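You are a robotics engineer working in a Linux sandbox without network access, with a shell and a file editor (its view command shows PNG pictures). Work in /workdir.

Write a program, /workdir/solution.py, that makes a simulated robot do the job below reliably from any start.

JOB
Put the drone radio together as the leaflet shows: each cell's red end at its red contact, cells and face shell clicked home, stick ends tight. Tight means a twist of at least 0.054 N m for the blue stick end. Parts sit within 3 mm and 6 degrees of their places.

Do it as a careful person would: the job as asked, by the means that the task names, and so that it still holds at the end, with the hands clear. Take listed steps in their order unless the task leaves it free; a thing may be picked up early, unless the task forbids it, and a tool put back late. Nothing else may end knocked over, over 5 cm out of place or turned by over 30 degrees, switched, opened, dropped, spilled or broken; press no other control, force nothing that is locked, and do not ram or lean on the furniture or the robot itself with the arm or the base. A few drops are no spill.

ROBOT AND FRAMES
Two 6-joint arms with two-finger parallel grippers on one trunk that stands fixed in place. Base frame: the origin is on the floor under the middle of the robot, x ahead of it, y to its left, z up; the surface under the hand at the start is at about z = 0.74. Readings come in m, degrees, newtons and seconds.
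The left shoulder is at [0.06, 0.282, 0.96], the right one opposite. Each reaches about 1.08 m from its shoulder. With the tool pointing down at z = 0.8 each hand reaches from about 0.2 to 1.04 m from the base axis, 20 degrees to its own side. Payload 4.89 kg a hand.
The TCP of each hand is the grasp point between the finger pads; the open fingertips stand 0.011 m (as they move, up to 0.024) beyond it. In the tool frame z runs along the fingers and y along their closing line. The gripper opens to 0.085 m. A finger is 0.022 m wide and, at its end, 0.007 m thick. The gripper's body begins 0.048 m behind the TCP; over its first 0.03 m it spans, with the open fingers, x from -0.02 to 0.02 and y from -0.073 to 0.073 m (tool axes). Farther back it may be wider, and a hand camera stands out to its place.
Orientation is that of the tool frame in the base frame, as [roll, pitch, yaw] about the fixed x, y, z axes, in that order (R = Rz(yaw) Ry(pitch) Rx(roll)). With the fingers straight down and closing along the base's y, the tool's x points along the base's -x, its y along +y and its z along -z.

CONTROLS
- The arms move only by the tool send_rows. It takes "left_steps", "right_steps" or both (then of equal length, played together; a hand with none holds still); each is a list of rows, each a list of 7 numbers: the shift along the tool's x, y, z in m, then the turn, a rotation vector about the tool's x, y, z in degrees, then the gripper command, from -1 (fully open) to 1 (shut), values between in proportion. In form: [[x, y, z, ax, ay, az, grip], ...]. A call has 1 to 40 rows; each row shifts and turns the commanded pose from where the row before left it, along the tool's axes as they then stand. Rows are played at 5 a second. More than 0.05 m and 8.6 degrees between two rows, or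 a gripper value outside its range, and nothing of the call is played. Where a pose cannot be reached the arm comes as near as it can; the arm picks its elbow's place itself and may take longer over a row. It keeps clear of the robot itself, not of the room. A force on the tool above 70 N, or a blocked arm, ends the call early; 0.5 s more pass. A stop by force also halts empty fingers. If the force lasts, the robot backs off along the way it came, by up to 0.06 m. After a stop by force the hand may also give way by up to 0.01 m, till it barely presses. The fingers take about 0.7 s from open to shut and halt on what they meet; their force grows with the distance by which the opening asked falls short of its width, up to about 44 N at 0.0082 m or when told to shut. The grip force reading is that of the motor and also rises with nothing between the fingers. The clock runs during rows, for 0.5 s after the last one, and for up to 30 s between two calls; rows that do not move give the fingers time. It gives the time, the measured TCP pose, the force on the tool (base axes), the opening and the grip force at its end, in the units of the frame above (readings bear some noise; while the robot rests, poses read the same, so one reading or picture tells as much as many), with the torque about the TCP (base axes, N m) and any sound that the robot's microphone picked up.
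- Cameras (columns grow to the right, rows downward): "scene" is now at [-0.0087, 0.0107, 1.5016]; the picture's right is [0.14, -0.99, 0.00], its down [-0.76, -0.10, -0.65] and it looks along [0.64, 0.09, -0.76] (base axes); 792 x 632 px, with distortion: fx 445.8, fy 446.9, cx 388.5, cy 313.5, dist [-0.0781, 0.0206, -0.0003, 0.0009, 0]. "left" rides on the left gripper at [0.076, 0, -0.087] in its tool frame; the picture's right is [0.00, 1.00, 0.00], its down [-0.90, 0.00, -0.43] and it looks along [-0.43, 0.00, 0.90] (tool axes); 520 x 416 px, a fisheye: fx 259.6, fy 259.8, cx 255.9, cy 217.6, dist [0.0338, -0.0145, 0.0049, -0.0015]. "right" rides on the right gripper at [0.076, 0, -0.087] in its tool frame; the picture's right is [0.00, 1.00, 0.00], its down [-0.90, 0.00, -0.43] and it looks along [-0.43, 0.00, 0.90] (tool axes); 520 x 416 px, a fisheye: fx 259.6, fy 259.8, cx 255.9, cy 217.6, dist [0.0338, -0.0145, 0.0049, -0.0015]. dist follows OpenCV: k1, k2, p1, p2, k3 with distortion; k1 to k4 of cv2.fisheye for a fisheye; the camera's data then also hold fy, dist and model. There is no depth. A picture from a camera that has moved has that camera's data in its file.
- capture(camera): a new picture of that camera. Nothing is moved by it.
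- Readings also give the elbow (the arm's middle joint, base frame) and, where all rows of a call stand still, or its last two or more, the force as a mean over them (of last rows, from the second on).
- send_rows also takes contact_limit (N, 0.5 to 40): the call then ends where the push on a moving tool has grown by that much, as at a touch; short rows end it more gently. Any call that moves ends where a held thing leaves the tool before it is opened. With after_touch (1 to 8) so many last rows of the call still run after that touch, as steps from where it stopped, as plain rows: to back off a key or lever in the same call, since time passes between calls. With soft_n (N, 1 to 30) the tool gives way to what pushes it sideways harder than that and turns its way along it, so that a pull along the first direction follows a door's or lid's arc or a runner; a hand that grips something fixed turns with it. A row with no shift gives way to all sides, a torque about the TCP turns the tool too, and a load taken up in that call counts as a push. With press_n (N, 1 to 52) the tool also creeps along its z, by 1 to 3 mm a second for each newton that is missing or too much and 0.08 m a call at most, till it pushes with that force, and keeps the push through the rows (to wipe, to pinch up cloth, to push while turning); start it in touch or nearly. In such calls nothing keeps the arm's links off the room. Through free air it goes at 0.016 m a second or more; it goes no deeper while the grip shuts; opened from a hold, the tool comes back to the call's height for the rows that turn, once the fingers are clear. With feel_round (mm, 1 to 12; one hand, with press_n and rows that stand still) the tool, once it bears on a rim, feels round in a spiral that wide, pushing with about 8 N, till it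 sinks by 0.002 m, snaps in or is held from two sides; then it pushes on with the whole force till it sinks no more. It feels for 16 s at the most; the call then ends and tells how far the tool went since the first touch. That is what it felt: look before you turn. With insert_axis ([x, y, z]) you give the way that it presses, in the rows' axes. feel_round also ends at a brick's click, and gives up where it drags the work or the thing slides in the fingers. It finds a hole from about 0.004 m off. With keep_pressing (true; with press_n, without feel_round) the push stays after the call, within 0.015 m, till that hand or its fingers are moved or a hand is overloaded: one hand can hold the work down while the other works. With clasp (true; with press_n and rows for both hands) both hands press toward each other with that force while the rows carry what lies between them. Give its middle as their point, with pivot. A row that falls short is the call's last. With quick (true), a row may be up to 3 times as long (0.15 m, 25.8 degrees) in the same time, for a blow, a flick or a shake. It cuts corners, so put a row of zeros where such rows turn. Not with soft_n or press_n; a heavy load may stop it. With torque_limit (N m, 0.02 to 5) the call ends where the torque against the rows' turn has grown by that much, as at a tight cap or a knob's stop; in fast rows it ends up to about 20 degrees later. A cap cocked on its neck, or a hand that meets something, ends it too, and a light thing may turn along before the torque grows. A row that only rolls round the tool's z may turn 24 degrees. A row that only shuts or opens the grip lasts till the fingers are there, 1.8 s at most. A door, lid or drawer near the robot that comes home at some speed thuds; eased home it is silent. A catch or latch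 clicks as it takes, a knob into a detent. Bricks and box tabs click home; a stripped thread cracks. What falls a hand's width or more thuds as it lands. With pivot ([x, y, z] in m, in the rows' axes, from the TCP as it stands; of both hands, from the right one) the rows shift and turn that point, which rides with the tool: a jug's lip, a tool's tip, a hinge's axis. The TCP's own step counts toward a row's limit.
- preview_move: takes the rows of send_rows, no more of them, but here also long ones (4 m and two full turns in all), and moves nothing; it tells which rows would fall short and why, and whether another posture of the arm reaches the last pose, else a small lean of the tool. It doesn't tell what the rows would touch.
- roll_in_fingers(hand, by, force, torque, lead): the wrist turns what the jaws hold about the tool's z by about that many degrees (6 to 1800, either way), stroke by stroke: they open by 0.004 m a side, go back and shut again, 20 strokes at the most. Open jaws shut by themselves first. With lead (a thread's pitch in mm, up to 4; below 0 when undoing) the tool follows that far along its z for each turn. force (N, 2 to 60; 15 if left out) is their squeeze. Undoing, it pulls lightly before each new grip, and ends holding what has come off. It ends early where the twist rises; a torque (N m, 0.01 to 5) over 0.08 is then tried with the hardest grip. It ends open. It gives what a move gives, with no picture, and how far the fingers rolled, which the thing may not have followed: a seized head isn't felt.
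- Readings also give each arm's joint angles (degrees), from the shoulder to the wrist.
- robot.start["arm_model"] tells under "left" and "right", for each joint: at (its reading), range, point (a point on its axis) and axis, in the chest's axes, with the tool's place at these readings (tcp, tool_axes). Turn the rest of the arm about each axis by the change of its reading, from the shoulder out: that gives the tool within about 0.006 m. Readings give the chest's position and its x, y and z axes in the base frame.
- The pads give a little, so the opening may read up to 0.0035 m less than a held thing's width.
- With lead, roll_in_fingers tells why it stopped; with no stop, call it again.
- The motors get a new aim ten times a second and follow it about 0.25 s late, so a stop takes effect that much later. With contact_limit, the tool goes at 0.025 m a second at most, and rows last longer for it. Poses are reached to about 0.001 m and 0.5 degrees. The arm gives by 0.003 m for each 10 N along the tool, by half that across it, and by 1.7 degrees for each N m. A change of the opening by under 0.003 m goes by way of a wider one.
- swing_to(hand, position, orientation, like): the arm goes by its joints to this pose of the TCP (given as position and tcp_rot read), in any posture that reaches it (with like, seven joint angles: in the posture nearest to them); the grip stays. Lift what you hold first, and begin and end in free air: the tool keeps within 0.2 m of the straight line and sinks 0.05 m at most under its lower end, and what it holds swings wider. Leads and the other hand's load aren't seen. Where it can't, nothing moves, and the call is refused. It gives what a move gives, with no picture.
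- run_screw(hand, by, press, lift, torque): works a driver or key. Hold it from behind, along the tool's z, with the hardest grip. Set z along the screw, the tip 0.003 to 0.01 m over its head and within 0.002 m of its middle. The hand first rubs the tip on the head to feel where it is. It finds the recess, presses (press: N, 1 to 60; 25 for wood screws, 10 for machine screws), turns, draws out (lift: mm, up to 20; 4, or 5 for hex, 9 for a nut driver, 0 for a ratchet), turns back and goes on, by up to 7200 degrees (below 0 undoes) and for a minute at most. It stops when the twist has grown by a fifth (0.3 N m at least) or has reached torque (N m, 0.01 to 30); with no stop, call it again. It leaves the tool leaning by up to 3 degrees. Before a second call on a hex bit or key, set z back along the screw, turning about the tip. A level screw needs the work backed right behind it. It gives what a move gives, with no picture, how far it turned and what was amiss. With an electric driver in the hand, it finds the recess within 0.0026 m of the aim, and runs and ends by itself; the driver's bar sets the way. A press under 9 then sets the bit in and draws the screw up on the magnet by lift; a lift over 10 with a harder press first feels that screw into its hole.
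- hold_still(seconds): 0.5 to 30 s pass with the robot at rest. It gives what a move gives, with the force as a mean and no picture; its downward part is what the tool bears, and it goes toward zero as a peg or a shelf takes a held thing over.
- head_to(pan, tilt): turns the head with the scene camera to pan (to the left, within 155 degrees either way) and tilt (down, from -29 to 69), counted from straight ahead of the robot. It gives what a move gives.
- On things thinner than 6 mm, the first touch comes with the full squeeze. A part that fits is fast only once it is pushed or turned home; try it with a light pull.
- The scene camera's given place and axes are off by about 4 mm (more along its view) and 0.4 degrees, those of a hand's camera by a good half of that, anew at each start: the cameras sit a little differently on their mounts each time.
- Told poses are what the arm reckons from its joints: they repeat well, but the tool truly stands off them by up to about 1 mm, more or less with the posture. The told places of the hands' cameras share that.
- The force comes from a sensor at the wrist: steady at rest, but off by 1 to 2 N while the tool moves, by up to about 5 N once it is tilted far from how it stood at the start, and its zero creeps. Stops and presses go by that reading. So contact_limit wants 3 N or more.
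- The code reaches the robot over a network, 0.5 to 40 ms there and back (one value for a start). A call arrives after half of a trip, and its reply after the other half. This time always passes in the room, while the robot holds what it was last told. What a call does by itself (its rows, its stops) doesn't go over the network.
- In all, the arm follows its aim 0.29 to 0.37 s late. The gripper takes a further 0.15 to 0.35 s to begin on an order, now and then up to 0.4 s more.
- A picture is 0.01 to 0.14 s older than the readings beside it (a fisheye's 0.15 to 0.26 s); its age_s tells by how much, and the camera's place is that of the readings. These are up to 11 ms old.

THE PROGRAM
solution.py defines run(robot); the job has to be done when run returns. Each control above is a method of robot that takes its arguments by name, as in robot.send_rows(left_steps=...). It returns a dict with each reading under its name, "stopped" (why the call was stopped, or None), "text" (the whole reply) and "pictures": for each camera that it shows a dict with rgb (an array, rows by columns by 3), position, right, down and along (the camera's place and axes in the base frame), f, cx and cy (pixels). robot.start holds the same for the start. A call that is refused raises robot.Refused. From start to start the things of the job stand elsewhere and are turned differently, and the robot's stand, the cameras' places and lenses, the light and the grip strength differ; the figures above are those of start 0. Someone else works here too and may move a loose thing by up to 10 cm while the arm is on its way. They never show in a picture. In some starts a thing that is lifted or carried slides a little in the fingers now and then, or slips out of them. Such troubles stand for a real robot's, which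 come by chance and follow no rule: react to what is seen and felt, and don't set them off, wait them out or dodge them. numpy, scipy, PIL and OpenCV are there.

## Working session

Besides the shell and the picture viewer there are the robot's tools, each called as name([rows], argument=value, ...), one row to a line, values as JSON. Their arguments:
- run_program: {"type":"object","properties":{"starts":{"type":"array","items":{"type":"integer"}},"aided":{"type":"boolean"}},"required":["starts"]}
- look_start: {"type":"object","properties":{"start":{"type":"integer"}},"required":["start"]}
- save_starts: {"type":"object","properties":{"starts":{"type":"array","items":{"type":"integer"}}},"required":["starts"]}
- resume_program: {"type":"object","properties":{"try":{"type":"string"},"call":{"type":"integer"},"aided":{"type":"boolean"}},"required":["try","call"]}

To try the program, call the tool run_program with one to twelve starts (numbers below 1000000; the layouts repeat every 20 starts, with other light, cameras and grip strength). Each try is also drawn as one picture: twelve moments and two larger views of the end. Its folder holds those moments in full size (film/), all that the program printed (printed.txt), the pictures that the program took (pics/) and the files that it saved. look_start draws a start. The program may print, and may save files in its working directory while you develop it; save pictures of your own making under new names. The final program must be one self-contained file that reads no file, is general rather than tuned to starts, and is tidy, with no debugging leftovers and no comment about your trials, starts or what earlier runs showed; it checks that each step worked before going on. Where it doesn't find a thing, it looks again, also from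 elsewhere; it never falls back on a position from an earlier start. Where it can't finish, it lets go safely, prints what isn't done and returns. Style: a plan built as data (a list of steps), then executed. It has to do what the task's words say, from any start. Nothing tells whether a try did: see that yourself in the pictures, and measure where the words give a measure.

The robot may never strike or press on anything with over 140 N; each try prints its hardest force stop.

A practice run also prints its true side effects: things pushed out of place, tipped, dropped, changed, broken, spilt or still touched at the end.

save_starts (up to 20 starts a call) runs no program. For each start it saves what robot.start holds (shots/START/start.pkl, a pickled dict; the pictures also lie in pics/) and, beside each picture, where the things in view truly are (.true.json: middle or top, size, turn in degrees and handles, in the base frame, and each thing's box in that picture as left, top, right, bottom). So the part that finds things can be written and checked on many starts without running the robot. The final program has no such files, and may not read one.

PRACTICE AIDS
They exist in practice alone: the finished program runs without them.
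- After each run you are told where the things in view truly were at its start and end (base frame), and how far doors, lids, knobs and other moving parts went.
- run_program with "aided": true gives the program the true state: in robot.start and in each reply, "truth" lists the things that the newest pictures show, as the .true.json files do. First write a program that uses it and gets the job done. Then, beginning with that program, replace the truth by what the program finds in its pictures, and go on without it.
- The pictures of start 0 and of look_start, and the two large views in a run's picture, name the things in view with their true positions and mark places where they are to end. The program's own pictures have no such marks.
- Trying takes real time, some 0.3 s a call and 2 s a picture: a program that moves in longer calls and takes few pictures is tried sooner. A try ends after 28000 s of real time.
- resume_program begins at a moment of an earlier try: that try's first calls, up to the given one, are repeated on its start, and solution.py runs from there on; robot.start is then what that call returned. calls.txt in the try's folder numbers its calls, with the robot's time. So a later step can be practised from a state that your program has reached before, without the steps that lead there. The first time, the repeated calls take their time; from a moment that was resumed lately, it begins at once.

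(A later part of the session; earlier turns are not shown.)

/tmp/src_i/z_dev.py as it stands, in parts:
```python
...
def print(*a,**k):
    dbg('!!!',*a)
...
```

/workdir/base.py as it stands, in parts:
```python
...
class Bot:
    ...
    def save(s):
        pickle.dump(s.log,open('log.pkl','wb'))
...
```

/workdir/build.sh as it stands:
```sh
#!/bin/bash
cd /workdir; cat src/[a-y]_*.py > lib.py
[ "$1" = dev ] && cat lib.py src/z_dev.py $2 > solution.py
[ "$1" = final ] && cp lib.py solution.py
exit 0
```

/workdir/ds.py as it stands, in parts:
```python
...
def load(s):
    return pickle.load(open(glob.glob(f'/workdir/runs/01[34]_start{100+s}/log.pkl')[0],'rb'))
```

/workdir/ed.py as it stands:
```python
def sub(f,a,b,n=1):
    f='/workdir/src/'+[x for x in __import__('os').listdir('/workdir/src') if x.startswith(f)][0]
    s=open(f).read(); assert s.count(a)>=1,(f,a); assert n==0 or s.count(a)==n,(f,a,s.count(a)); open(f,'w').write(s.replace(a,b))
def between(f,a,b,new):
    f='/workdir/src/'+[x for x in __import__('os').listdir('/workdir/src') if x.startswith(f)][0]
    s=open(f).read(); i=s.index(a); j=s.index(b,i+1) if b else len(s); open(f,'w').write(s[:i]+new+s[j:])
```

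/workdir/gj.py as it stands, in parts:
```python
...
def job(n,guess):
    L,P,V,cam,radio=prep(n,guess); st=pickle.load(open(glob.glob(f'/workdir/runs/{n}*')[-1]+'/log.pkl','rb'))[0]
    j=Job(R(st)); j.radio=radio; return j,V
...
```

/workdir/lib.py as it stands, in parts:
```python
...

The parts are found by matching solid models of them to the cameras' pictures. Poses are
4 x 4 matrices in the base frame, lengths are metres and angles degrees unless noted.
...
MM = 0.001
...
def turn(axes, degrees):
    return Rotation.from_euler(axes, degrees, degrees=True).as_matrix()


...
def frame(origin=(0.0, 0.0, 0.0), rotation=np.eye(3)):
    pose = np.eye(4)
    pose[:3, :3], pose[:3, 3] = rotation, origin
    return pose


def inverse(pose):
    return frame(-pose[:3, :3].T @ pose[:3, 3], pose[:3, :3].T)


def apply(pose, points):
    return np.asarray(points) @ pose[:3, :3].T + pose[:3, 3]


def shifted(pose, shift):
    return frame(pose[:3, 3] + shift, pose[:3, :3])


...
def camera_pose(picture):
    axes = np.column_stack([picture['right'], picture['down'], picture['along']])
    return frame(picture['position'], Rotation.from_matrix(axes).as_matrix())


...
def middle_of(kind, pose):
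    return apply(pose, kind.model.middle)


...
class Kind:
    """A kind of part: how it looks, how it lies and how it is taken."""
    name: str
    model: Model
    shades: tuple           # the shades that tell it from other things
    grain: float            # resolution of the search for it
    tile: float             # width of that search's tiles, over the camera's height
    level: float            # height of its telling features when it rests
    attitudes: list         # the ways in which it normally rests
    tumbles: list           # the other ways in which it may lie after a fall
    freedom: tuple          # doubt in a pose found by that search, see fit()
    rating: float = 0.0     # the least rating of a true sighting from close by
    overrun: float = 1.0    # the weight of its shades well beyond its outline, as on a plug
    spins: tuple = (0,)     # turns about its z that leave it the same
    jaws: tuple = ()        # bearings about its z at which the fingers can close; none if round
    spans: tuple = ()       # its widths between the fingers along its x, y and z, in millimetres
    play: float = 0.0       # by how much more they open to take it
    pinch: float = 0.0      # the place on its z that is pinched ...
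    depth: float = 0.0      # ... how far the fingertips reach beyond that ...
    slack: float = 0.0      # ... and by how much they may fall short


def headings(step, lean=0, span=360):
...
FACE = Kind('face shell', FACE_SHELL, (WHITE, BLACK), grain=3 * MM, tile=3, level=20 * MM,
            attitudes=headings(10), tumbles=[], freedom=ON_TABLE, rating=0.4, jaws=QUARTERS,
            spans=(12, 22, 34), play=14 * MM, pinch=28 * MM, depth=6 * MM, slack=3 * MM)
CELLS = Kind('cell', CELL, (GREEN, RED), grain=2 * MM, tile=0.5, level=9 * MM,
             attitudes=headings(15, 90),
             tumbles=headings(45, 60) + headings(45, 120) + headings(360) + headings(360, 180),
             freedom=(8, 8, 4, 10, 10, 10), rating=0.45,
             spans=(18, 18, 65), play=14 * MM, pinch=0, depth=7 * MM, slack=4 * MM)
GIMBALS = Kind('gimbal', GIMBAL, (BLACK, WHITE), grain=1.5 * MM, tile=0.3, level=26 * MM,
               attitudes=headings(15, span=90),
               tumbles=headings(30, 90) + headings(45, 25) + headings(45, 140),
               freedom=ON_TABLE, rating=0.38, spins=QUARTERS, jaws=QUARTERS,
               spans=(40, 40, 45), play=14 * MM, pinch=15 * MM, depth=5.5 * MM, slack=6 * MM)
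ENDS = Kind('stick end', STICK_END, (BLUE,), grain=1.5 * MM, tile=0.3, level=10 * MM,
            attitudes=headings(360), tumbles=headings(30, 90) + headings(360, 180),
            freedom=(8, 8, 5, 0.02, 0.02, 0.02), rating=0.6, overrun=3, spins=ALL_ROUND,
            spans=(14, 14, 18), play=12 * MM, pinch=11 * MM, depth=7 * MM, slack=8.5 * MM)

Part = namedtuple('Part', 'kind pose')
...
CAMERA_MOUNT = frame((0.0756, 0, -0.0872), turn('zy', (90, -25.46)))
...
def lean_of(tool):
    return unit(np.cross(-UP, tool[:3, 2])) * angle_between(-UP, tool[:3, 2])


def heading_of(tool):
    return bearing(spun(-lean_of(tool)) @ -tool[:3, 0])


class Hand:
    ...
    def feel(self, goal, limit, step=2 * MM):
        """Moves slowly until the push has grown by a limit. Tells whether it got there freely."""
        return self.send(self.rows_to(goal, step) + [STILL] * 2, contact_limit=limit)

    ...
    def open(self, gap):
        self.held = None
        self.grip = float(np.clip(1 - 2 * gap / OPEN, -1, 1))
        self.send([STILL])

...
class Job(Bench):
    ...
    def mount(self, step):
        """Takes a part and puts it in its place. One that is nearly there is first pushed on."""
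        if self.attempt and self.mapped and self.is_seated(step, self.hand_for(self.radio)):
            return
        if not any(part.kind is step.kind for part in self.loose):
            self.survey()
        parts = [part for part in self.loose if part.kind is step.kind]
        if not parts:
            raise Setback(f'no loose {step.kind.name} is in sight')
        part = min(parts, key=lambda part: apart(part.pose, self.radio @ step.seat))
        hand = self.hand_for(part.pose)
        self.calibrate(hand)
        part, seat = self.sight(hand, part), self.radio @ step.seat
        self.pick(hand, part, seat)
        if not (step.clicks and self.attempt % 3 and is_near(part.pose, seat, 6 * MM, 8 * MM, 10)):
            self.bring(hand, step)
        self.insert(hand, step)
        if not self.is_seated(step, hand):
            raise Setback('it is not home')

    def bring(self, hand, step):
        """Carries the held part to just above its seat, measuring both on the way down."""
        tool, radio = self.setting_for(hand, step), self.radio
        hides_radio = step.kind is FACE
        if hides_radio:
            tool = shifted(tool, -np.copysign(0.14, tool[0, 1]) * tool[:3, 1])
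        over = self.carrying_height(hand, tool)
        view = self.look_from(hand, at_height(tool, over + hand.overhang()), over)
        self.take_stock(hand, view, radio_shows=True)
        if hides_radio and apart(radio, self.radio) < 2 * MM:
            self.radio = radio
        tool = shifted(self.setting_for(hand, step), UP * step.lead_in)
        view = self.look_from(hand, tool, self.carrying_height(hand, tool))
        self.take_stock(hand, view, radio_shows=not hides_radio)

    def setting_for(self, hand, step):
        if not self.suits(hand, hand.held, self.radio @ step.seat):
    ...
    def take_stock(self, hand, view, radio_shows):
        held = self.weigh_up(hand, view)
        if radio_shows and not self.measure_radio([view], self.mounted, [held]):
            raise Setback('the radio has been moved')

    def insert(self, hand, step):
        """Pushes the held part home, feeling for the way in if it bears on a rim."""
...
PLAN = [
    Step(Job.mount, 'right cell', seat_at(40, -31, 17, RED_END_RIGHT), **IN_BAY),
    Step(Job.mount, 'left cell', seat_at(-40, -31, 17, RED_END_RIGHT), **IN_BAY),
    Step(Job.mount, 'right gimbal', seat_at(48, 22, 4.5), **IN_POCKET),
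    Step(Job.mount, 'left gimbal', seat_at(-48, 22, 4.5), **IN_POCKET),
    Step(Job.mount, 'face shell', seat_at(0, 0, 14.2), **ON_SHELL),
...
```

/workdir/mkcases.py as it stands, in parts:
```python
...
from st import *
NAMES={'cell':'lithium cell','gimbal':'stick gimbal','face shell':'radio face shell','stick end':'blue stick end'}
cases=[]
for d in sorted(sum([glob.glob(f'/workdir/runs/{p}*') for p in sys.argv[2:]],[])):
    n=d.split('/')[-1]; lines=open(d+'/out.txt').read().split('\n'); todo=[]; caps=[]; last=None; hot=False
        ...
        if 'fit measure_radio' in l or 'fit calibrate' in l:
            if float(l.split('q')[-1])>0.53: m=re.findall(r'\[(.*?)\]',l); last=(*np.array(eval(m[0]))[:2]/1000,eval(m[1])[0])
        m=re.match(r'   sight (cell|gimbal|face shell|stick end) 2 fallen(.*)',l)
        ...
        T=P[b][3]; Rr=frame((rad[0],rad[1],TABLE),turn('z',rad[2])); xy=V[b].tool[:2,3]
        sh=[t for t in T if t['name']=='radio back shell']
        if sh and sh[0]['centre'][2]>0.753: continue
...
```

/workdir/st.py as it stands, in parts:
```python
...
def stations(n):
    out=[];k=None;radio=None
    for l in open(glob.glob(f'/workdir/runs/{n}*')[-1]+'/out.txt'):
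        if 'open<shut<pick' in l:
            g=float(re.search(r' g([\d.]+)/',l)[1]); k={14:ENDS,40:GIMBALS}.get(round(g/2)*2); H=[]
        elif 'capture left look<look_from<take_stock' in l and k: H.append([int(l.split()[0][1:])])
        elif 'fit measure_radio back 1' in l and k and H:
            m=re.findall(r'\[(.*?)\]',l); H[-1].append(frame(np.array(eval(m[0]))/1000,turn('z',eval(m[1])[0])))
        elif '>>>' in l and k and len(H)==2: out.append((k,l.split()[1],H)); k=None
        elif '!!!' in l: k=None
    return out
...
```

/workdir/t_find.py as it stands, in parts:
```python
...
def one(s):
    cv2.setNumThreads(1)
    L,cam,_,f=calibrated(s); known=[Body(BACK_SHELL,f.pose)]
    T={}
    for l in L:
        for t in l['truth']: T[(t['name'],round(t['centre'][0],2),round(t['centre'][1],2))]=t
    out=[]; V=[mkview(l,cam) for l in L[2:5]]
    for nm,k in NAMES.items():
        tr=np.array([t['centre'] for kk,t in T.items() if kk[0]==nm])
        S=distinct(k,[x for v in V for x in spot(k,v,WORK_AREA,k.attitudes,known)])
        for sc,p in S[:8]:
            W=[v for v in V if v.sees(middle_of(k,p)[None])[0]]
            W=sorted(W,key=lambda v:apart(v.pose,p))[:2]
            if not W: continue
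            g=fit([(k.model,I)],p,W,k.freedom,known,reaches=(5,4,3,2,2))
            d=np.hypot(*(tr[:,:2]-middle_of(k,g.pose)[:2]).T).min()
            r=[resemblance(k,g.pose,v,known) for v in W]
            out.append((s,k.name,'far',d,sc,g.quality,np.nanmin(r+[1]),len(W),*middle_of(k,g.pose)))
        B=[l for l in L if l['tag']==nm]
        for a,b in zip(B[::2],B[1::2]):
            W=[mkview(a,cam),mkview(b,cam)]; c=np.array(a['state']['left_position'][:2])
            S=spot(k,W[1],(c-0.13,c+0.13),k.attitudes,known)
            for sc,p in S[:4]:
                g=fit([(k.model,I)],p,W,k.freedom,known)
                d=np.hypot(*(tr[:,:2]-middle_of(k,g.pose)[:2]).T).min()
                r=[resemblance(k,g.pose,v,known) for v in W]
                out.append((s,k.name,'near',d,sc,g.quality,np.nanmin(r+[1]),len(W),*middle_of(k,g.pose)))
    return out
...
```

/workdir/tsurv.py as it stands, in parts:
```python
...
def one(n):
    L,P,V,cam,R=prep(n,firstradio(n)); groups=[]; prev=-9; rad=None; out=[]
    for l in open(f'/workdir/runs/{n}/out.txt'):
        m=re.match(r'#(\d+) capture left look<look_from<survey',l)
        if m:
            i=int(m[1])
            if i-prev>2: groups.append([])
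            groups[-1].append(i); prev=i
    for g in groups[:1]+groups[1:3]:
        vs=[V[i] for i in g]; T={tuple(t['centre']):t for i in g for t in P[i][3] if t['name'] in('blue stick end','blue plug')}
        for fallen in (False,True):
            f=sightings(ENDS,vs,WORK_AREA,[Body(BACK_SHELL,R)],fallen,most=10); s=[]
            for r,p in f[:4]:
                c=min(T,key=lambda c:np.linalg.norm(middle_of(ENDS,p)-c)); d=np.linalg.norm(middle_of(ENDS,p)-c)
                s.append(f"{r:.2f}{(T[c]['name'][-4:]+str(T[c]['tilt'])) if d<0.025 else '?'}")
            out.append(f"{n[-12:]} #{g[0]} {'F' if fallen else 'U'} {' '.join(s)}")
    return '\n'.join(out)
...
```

View /workdir/v/a.png

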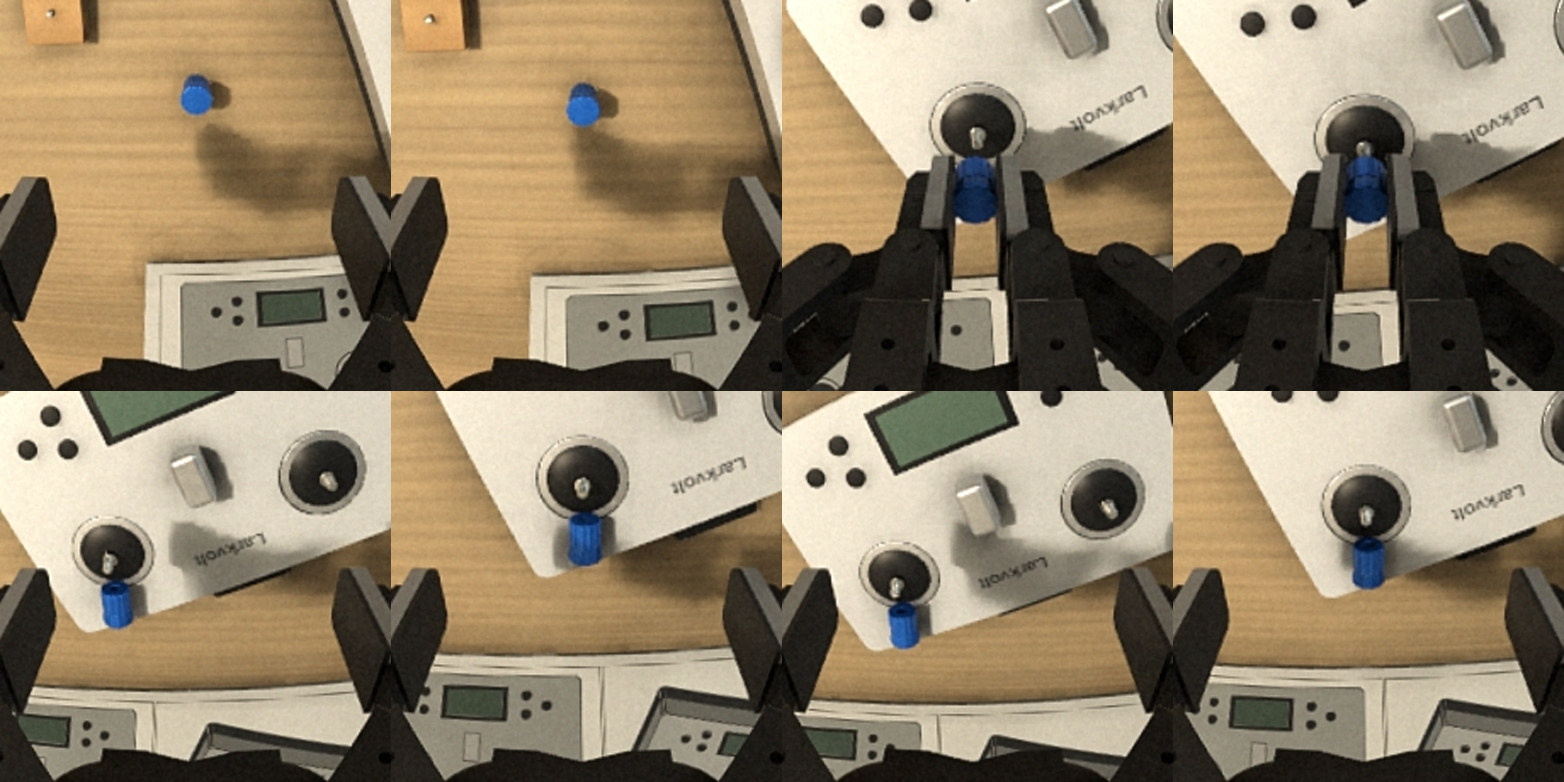

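```bash
cd /workdir && cat > /tmp/ins2.py <<'E'
import re,sys,glob,pickle; sys.path.insert(0,'/workdir')
from lib import *
rows=[]
for d in sorted(sum([glob.glob(f'/workdir/runs/{p}*') for p in sys.argv[1:]],[])):
    st,L=pickle.load(open(d+'/log.pkl','rb')); txt=open(d+'/out.txt').read().split('\n')
    for j,l in enumerate(txt):
        if 'feel<insert' in l and re.search(r'\[\d+,5\] l p',l):
            i=int(l.split()[0][1:])-1
            if L[i-2][0]!='capture' or not L[i-2][2].get('truth'): continue
            T=L[i-2][2]['truth']; tool=camera_pose(L[i-2][2]['pictures']['left'])@inverse(CAMERA_MOUNT)
            e=max((t for t in T if t['name']=='blue stick end'),key=lambda t:t['centre'][2]); G=[t for t in T if t['name']=='stick gimbal']
            g=min(G,key=lambda t:np.linalg.norm(np.subtract(t['centre'],e['centre'])[:2]))
            mv=np.array(L[i-1][2]['left_position']); fe=np.array(L[i][2]['left_position'])
            err=np.subtract(e['centre'],g['centre'])+mv-tool[:3,3]
            out=sum('press_n' in L[k][1] for k in (i+1,i+2))
            R=[x for x in txt[:j] if 'fit measure_radio back 1' in x][-1]; m=re.findall(r'\[(.*?)\]',R); rad=frame(np.array(eval(m[0]))/1000,turn('z',eval(m[1])[0]))
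            seat=min((apply(rad,[s*0.048,0.022,0]) for s in(1,-1)),key=lambda p:np.linalg.norm((p-g['centre'])[:2]))
            pk=[x for x in txt[:j] if x.startswith('   grasp')][-1]; upright='180.0]' in pk
            H=[np.array(eval(re.findall(r'\[(.*?)\]',x)[0])) for x in txt[:j] if x.startswith('   held')][-2:]
            rows.append([*err[:2]*1000,*(seat-g['centre'])[:2]*1000,*(fe-mv)[:2]*1000,out,upright,e['tilt'],heading_of(tool),lean_of(tool)[1],(H[0]+H[1])[0],(H[0]+H[1])[2],mv[2]*1000-(e['centre'][2]*1000+(mv-tool[:3,3])[2]*1000),int(d[-3:])])
A=np.array(rows); np.save('/tmp/ins.npy',A); np.set_printoptions(precision=2,suppress=True,linewidth=150)
print('errx erry seatx seaty dfx dfy out upright tilt heading lean heldx heldz depth')
for name,m in (('all',A[:,6]>=0),('free',A[:,6]==0),('press',A[:,6]==1),('search',A[:,6]==2),('upright',A[:,7]==1),('fallen',A[:,7]==0)):
    print(name,m.sum(),A[m,:-1].mean(0),'sd',A[m,:4].std(0))
E
python /tmp/ins2.py 026 027 028 029 030 033
```

```text
errx erry seatx seaty dfx dfy out upright tilt heading lean heldx heldz depth
all 120 [ 0.67 -0.14 -0.14  0.3   0.16 -0.04  0.8   1.    1.22 -1.84 -0.51  0.14 -0.06 19.62] sd [0.86 0.68 0.48 0.56]
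free 55 [ 0.37 -0.07 -0.26  0.3   0.28  0.01  0.    1.    1.16 -1.38 -0.68  0.07 -0.28 19.25] sd [0.91 0.64 0.47 0.56]
press 34 [ 0.65 -0.08 -0.1   0.29 -0.01 -0.08  1.    1.    1.24 -1.34 -0.46  0.04  0.22 19.71] sd [0.66 0.76 0.45 0.54]
search 31 [ 1.23 -0.33  0.01  0.29  0.11 -0.09  2.    1.    1.29 -3.22 -0.26  0.37  0.04 20.19] sd [0.63 0.62 0.49 0.57]
upright 120 [ 0.67 -0.14 -0.14  0.3   0.16 -0.04  0.8   1.    1.22 -1.84 -0.51  0.14 -0.06 19.62] sd [0.86 0.68 0.48 0.56]
fallen 0 [nan nan nan nan nan nan nan nan nan nan nan nan nan nan] sd [nan nan nan nan]/tmp/ins2.py:24: RuntimeWarning: Mean of empty slice.
  print(name,m.sum(),A[m,:-1].mean(0),'sd',A[m,:4].std(0))
numpy/_core/_methods.py:136: RuntimeWarning: invalid value encountered in divide
  ret = um.true_divide(
numpy/_core/_methods.py:222: RuntimeWarning: Degrees of freedom <= 0 for slice
  ret = _var(a, axis=axis, dtype=dtype, out=out, ddof=ddof,
numpy/_core/_methods.py:180: RuntimeWarning: invalid value encountered in divide
  arrmean = um.true_divide(arrmean, div, out=arrmean,
numpy/_core/_methods.py:211: RuntimeWarning: invalid value encountered in divide
  ret = um.true_divide(
```

```bash
cd /workdir && cat > /tmp/ins3.py <<'E'
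import re,sys,glob,pickle; sys.path.insert(0,'/workdir')
from lib import *
rows=[]
for d in sorted(sum([glob.glob(f'/workdir/runs/{p}*') for p in sys.argv[1:]],[])):
    st,L=pickle.load(open(d+'/log.pkl','rb')); txt=open(d+'/out.txt').read().split('\n')
    for j,l in enumerate(txt):
        if 'feel<insert' in l and re.search(r'\[\d+,5\] l p',l):
            i=int(l.split()[0][1:])-1
            if L[i-2][0]!='capture' or not L[i-2][2].get('truth'): continue
            jp=max(k for k in range(j) if 'look_from<pick' in txt[k]); ip=int(txt[jp].split()[0][1:])-1
            f=next(x for x in txt[jp:] if 'fit rate end 1' in x); m=re.findall(r'\[(.*?)\]',f); est=np.array(eval(m[0]))
            t0=min((t for t in L[ip][2]['truth'] if t['name']=='blue stick end'),key=lambda t:np.linalg.norm(np.array(t['centre'])*1000-est))
            if t0['tilt']>1: continue
            js=max(k for k in range(j) if 'shut<pick' in txt[k]); r=L[int(txt[js].split()[0][1:])-1][2]; S=frame(r['left_position'],turn('xyz',r['left_tcp_rot']))
            c0=np.array(t0['centre']); e=max((t for t in L[i-2][2]['truth'] if t['name']=='blue stick end'),key=lambda t:t['centre'][2])
            tool=camera_pose(L[i-2][2]['pictures']['left'])@inverse(CAMERA_MOUNT)
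            a=apply(inverse(S),c0)*1000; b=apply(inverse(tool),e['centre'])*1000; q=apply(inverse(S),(est+[0,0,9])/1000)*1000
            H=[x for x in txt[js:j] if x.startswith('   held')]; h=[np.r_[eval(re.findall(r'\[(.*?)\]',x)[0]),eval(re.findall(r'\[(.*?)\]',x)[1])] for x in H][-2:]
            rows.append([*(est+[0,0,9]-c0*1000),*(b-a),*(q-b),h[0][4],h[1][4]])
A=np.array(rows); np.set_printoptions(precision=2,suppress=True,linewidth=150)
print(len(A),'est-true(base) | true in tool: held - at grasp | est in tool at grasp - true held | tilt fits'); print(A.mean(0)); print(A.std(0)); print(np.corrcoef(A[:,0],A[:,2])[0,1], np.polyfit(A[:,2],A[:,6],1),np.corrcoef(A[:,2],A[:,6])[0,1])
E
python /tmp/ins3.py 026 027 028 029 030 033
```

```text
118 est-true(base) | true in tool: held - at grasp | est in tool at grasp - true held | tilt fits
[-1.32  2.8  -0.12  1.01  1.98  0.51  0.36  0.85 -0.4   0.53  0.43]
[12.1  29.96  3.11 11.57 21.14  5.08  0.92  8.83  2.3   0.63  0.57]
0.9562436891691597 [-0.17  0.34] -0.5616736843382644
```

```bash
cd /workdir && sed -i 's/^A=np.array(rows); np.set/A=np.array(rows); A=A[np.abs(A[:,:9]).max(1)<5]; np.set/' /tmp/ins3.py && python /tmp/ins3.py 026 027 028 029 030 033
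```

```text
116 est-true(base) | true in tool: held - at grasp | est in tool at grasp - true held | tilt fits
[-0.21  0.04  0.17 -0.02  0.03 -0.02  0.28  0.04 -0.15  0.51  0.44]
[0.61 0.53 0.82 0.5  0.7  0.43 0.62 0.68 0.89 0.6  0.56]
-0.5397883648924695 [0.31 0.22] 0.40907096975954227
```

```bash
cd /workdir && cat > /tmp/ins4.py <<'E'
import re,sys,glob,pickle,collections; sys.path.insert(0,'/workdir')
from lib import *
np.set_printoptions(precision=2,suppress=True,linewidth=150)
S=collections.defaultdict(list)
for d in sorted(sum([glob.glob(f'/workdir/runs/{p}*') for p in sys.argv[1:]],[])):
    st,L=pickle.load(open(d+'/log.pkl','rb')); txt=open(d+'/out.txt').read().split('\n')
    for j,l in enumerate(txt):
        if 'move<insert' in l and ' l p' in l:
            i=int(l.split()[0][1:])-1
            if L[i-1][0]!='capture' or not L[i-1][2].get('truth'): continue
            gap=L[i][2]['left_finger_gap']*1000; lim=L[i+1][1].get('contact_limit')
            name='blue stick end' if lim==5 else 'stick gimbal' if lim==8 else 'lithium cell' if 16<gap<20 else 'radio face shell'
            tool=camera_pose(L[i-1][2]['pictures']['left'])@inverse(CAMERA_MOUNT); T=[t for t in L[i-1][2]['truth'] if t['name']==name]
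            if not T: continue
            e=min(T,key=lambda t:np.linalg.norm(t['centre']-tool[:3,3]))
            b=[t for t in L[i-1][2]['truth'] if t['name']=='radio back shell']
            if not b: continue
            R=turn('z',b[0]['yaw']); rad=frame(np.array(b[0]['centre'])-R@[0,0.0105,0.011],R)
            k={'blue stick end':ENDS,'stick gimbal':GIMBALS,'lithium cell':CELLS,'radio face shell':FACE}[name]
            seat=min((middle_of(k,rad@s.seat) for s in PLAN if s.kind is k),key=lambda p:np.linalg.norm((p-e['centre'])[:2]))
            err=(e['centre']-seat+np.array(L[i][2]['left_position'])-tool[:3,3])*1000; et=turn('z',heading_of(tool)).T@err
            out=0
            for q in range(i+2,i+5):
                if 'press_n' in L[q][1]: out+=1
                else: break
            res=next((x for x in txt[j:j+40] if '>>>' in x or '!!!' in x),''); bad='!!!' in txt[txt.index(res,j)+1] if res else False
            S[name].append([*et[:2],out,bad])
            if bad and 'not home' in txt[txt.index(res,j)+1]: print(d[-12:],name,et[:2],out,res[7:])
for k,v in S.items():
    A=np.array(v); A=A[np.abs(A[:,:2]).max(1)<6]; print(k,len(A),'mean(ahead,left)',A[:,:2].mean(0),'sd',A[:,:2].std(0),'press',np.sum(A[:,2]==1),'search',np.sum(A[:,2]==2),A[A[:,2]==2,:2].mean(0) if np.any(A[:,2]==2) else '')
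E
python /tmp/ins4.py 026 028 029 030 033
```

```text
026_start206 lithium cell [ 2.32 -0.4 ] 2 second cell 0.89 [-0.6  0.3  3.6] 5.2
026_start211 stick gimbal [0.26 0.02] 0 first gimbal 0.87 [-2.  -0.2  1.7] 1.1
028_start213 lithium cell [2.05 0.61] 2 right cell 0.84 [-0.9 -0.7  6.2] 1.1
029_start239 lithium cell [0.65 0.75] 2 left cell 0.95 [-0.3 -0.2  6.4] 1.4
030_start244 blue stick end [ 2.18 -0.52] 2 right stick end 0.05 [2.9 1.2 1.2] 2.8
030_start251 lithium cell [ 0.41 -0.21] 0 right cell 0.79 [-1.4  0.3  2.2] 0.5
030_start251 lithium cell [ 1.49 -1.16] 0 left cell 0.8 [-1.4  0.3  2.3] 0.6
030_start254 blue stick end [5.43 0.48] 0 left stick end 0.0 [-0.7  1.8  4.3] 0.8
033_start306 lithium cell [ 2.47 -0.77] 2 left cell 0.88 [-0.7  0.1  5.8] 10.7
033_start306 lithium cell [2.91 0.06] 2 left cell 0.89 [-1.4  0.4  7.1] 9.0
lithium cell 113 mean(ahead,left) [ 0.78 -0.23] sd [0.76 0.68] press 0 search 6 [ 1.97 -0.12]
stick gimbal 101 mean(ahead,left) [-0.14 -0.14] sd [0.62 0.64] press 0 search 0 
radio face shell 53 mean(ahead,left) [ 0.4  -0.19] sd [0.64 0.74] press 2 search 9 [ 0.61 -0.48]
blue stick end 104 mean(ahead,left) [ 0.9  -0.29] sd [0.82 0.6 ] press 31 search 27 [ 1.21 -0.42]
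```

```bash
cd /workdir && python - <<'E'
import re
s=open('/tmp/ins4.py').read()
s=s.replace("S[name].append([*et[:2],out,bad])","""d0=turn('z',heading_of(tool)).T@(np.array(L[i-2][2]['left_position'])-tool[:3,3])*1000
            S[name+(' red ahead' if np.cos(np.radians(b[0]['yaw']-heading_of(tool)))>0 else ' red behind')*(k is CELLS)].append([*et[:2],out,bad,*d0[:2]])""")
s=s.replace("print(k,len(A),","print(k,len(A),'told-cam',A[:,4:].mean(0),").replace("if bad and 'not home'","if 0 and 'not home'")
open('/tmp/ins4.py','w').write(s)
E
python /tmp/ins4.py 026 027 028 029 030 033
```

```text
lithium cell red behind 68 told-cam [ 0.09 -0.01] mean(ahead,left) [ 0.45 -0.21] sd [0.64 0.76] press 0 search 0 
stick gimbal 122 told-cam [ 0.07 -0.03] mean(ahead,left) [-0.11 -0.17] sd [0.8  0.61] press 0 search 4 [-1.52 -0.76]
radio face shell 70 told-cam [ 0.07 -0.01] mean(ahead,left) [ 0.49 -0.34] sd [0.71 0.76] press 3 search 18 [ 0.88 -0.85]
blue stick end 120 told-cam [ 0.06 -0.04] mean(ahead,left) [ 0.8  -0.26] sd [0.88 0.6 ] press 34 search 31 [ 1.19 -0.42]
lithium cell red ahead 65 told-cam [ 0.05 -0.06] mean(ahead,left) [ 1.12 -0.19] sd [0.67 0.67] press 0 search 6 [ 1.97 -0.12]
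```

```bash
cd /workdir && python - <<'E'
from ed import *
sub('d_',"""    slack: float = 0.0      # ... and by how much they may fall short
""","""    slack: float = 0.0      # ... and by how much they may fall short
    loom: float = 0.0       # by how much it seems nearer to the camera than it is when held
""")
sub('d_',"spans=(12, 22, 34), play=14 * MM, pinch=28 * MM, depth=6 * MM, slack=3 * MM)",
 "spans=(12, 22, 34), play=14 * MM, pinch=28 * MM, depth=6 * MM, slack=3 * MM,\n            loom=0.4 * MM)")
sub('d_',"pinch=0, depth=7 * MM, slack=4 * MM)","pinch=0, depth=7 * MM, slack=4 * MM, loom=0.7 * MM)")
sub('d_',"depth=7 * MM, slack=8.5 * MM)","depth=7 * MM, slack=8.5 * MM,\n            loom=0.7 * MM)")
sub('g_',"""        self.take_stock(hand, view, radio_shows=not hides_radio)
""","""        self.take_stock(hand, view, radio_shows=not hides_radio)
        hand.held = Part(step.kind, shifted(hand.held.pose, [-step.kind.loom, 0, 0]))
""")
E
./build.sh dev && awk 'length>100{print FILENAME": "FNR": "length}' lib.py; python -c "import lib"
```

```text
(no output)
```

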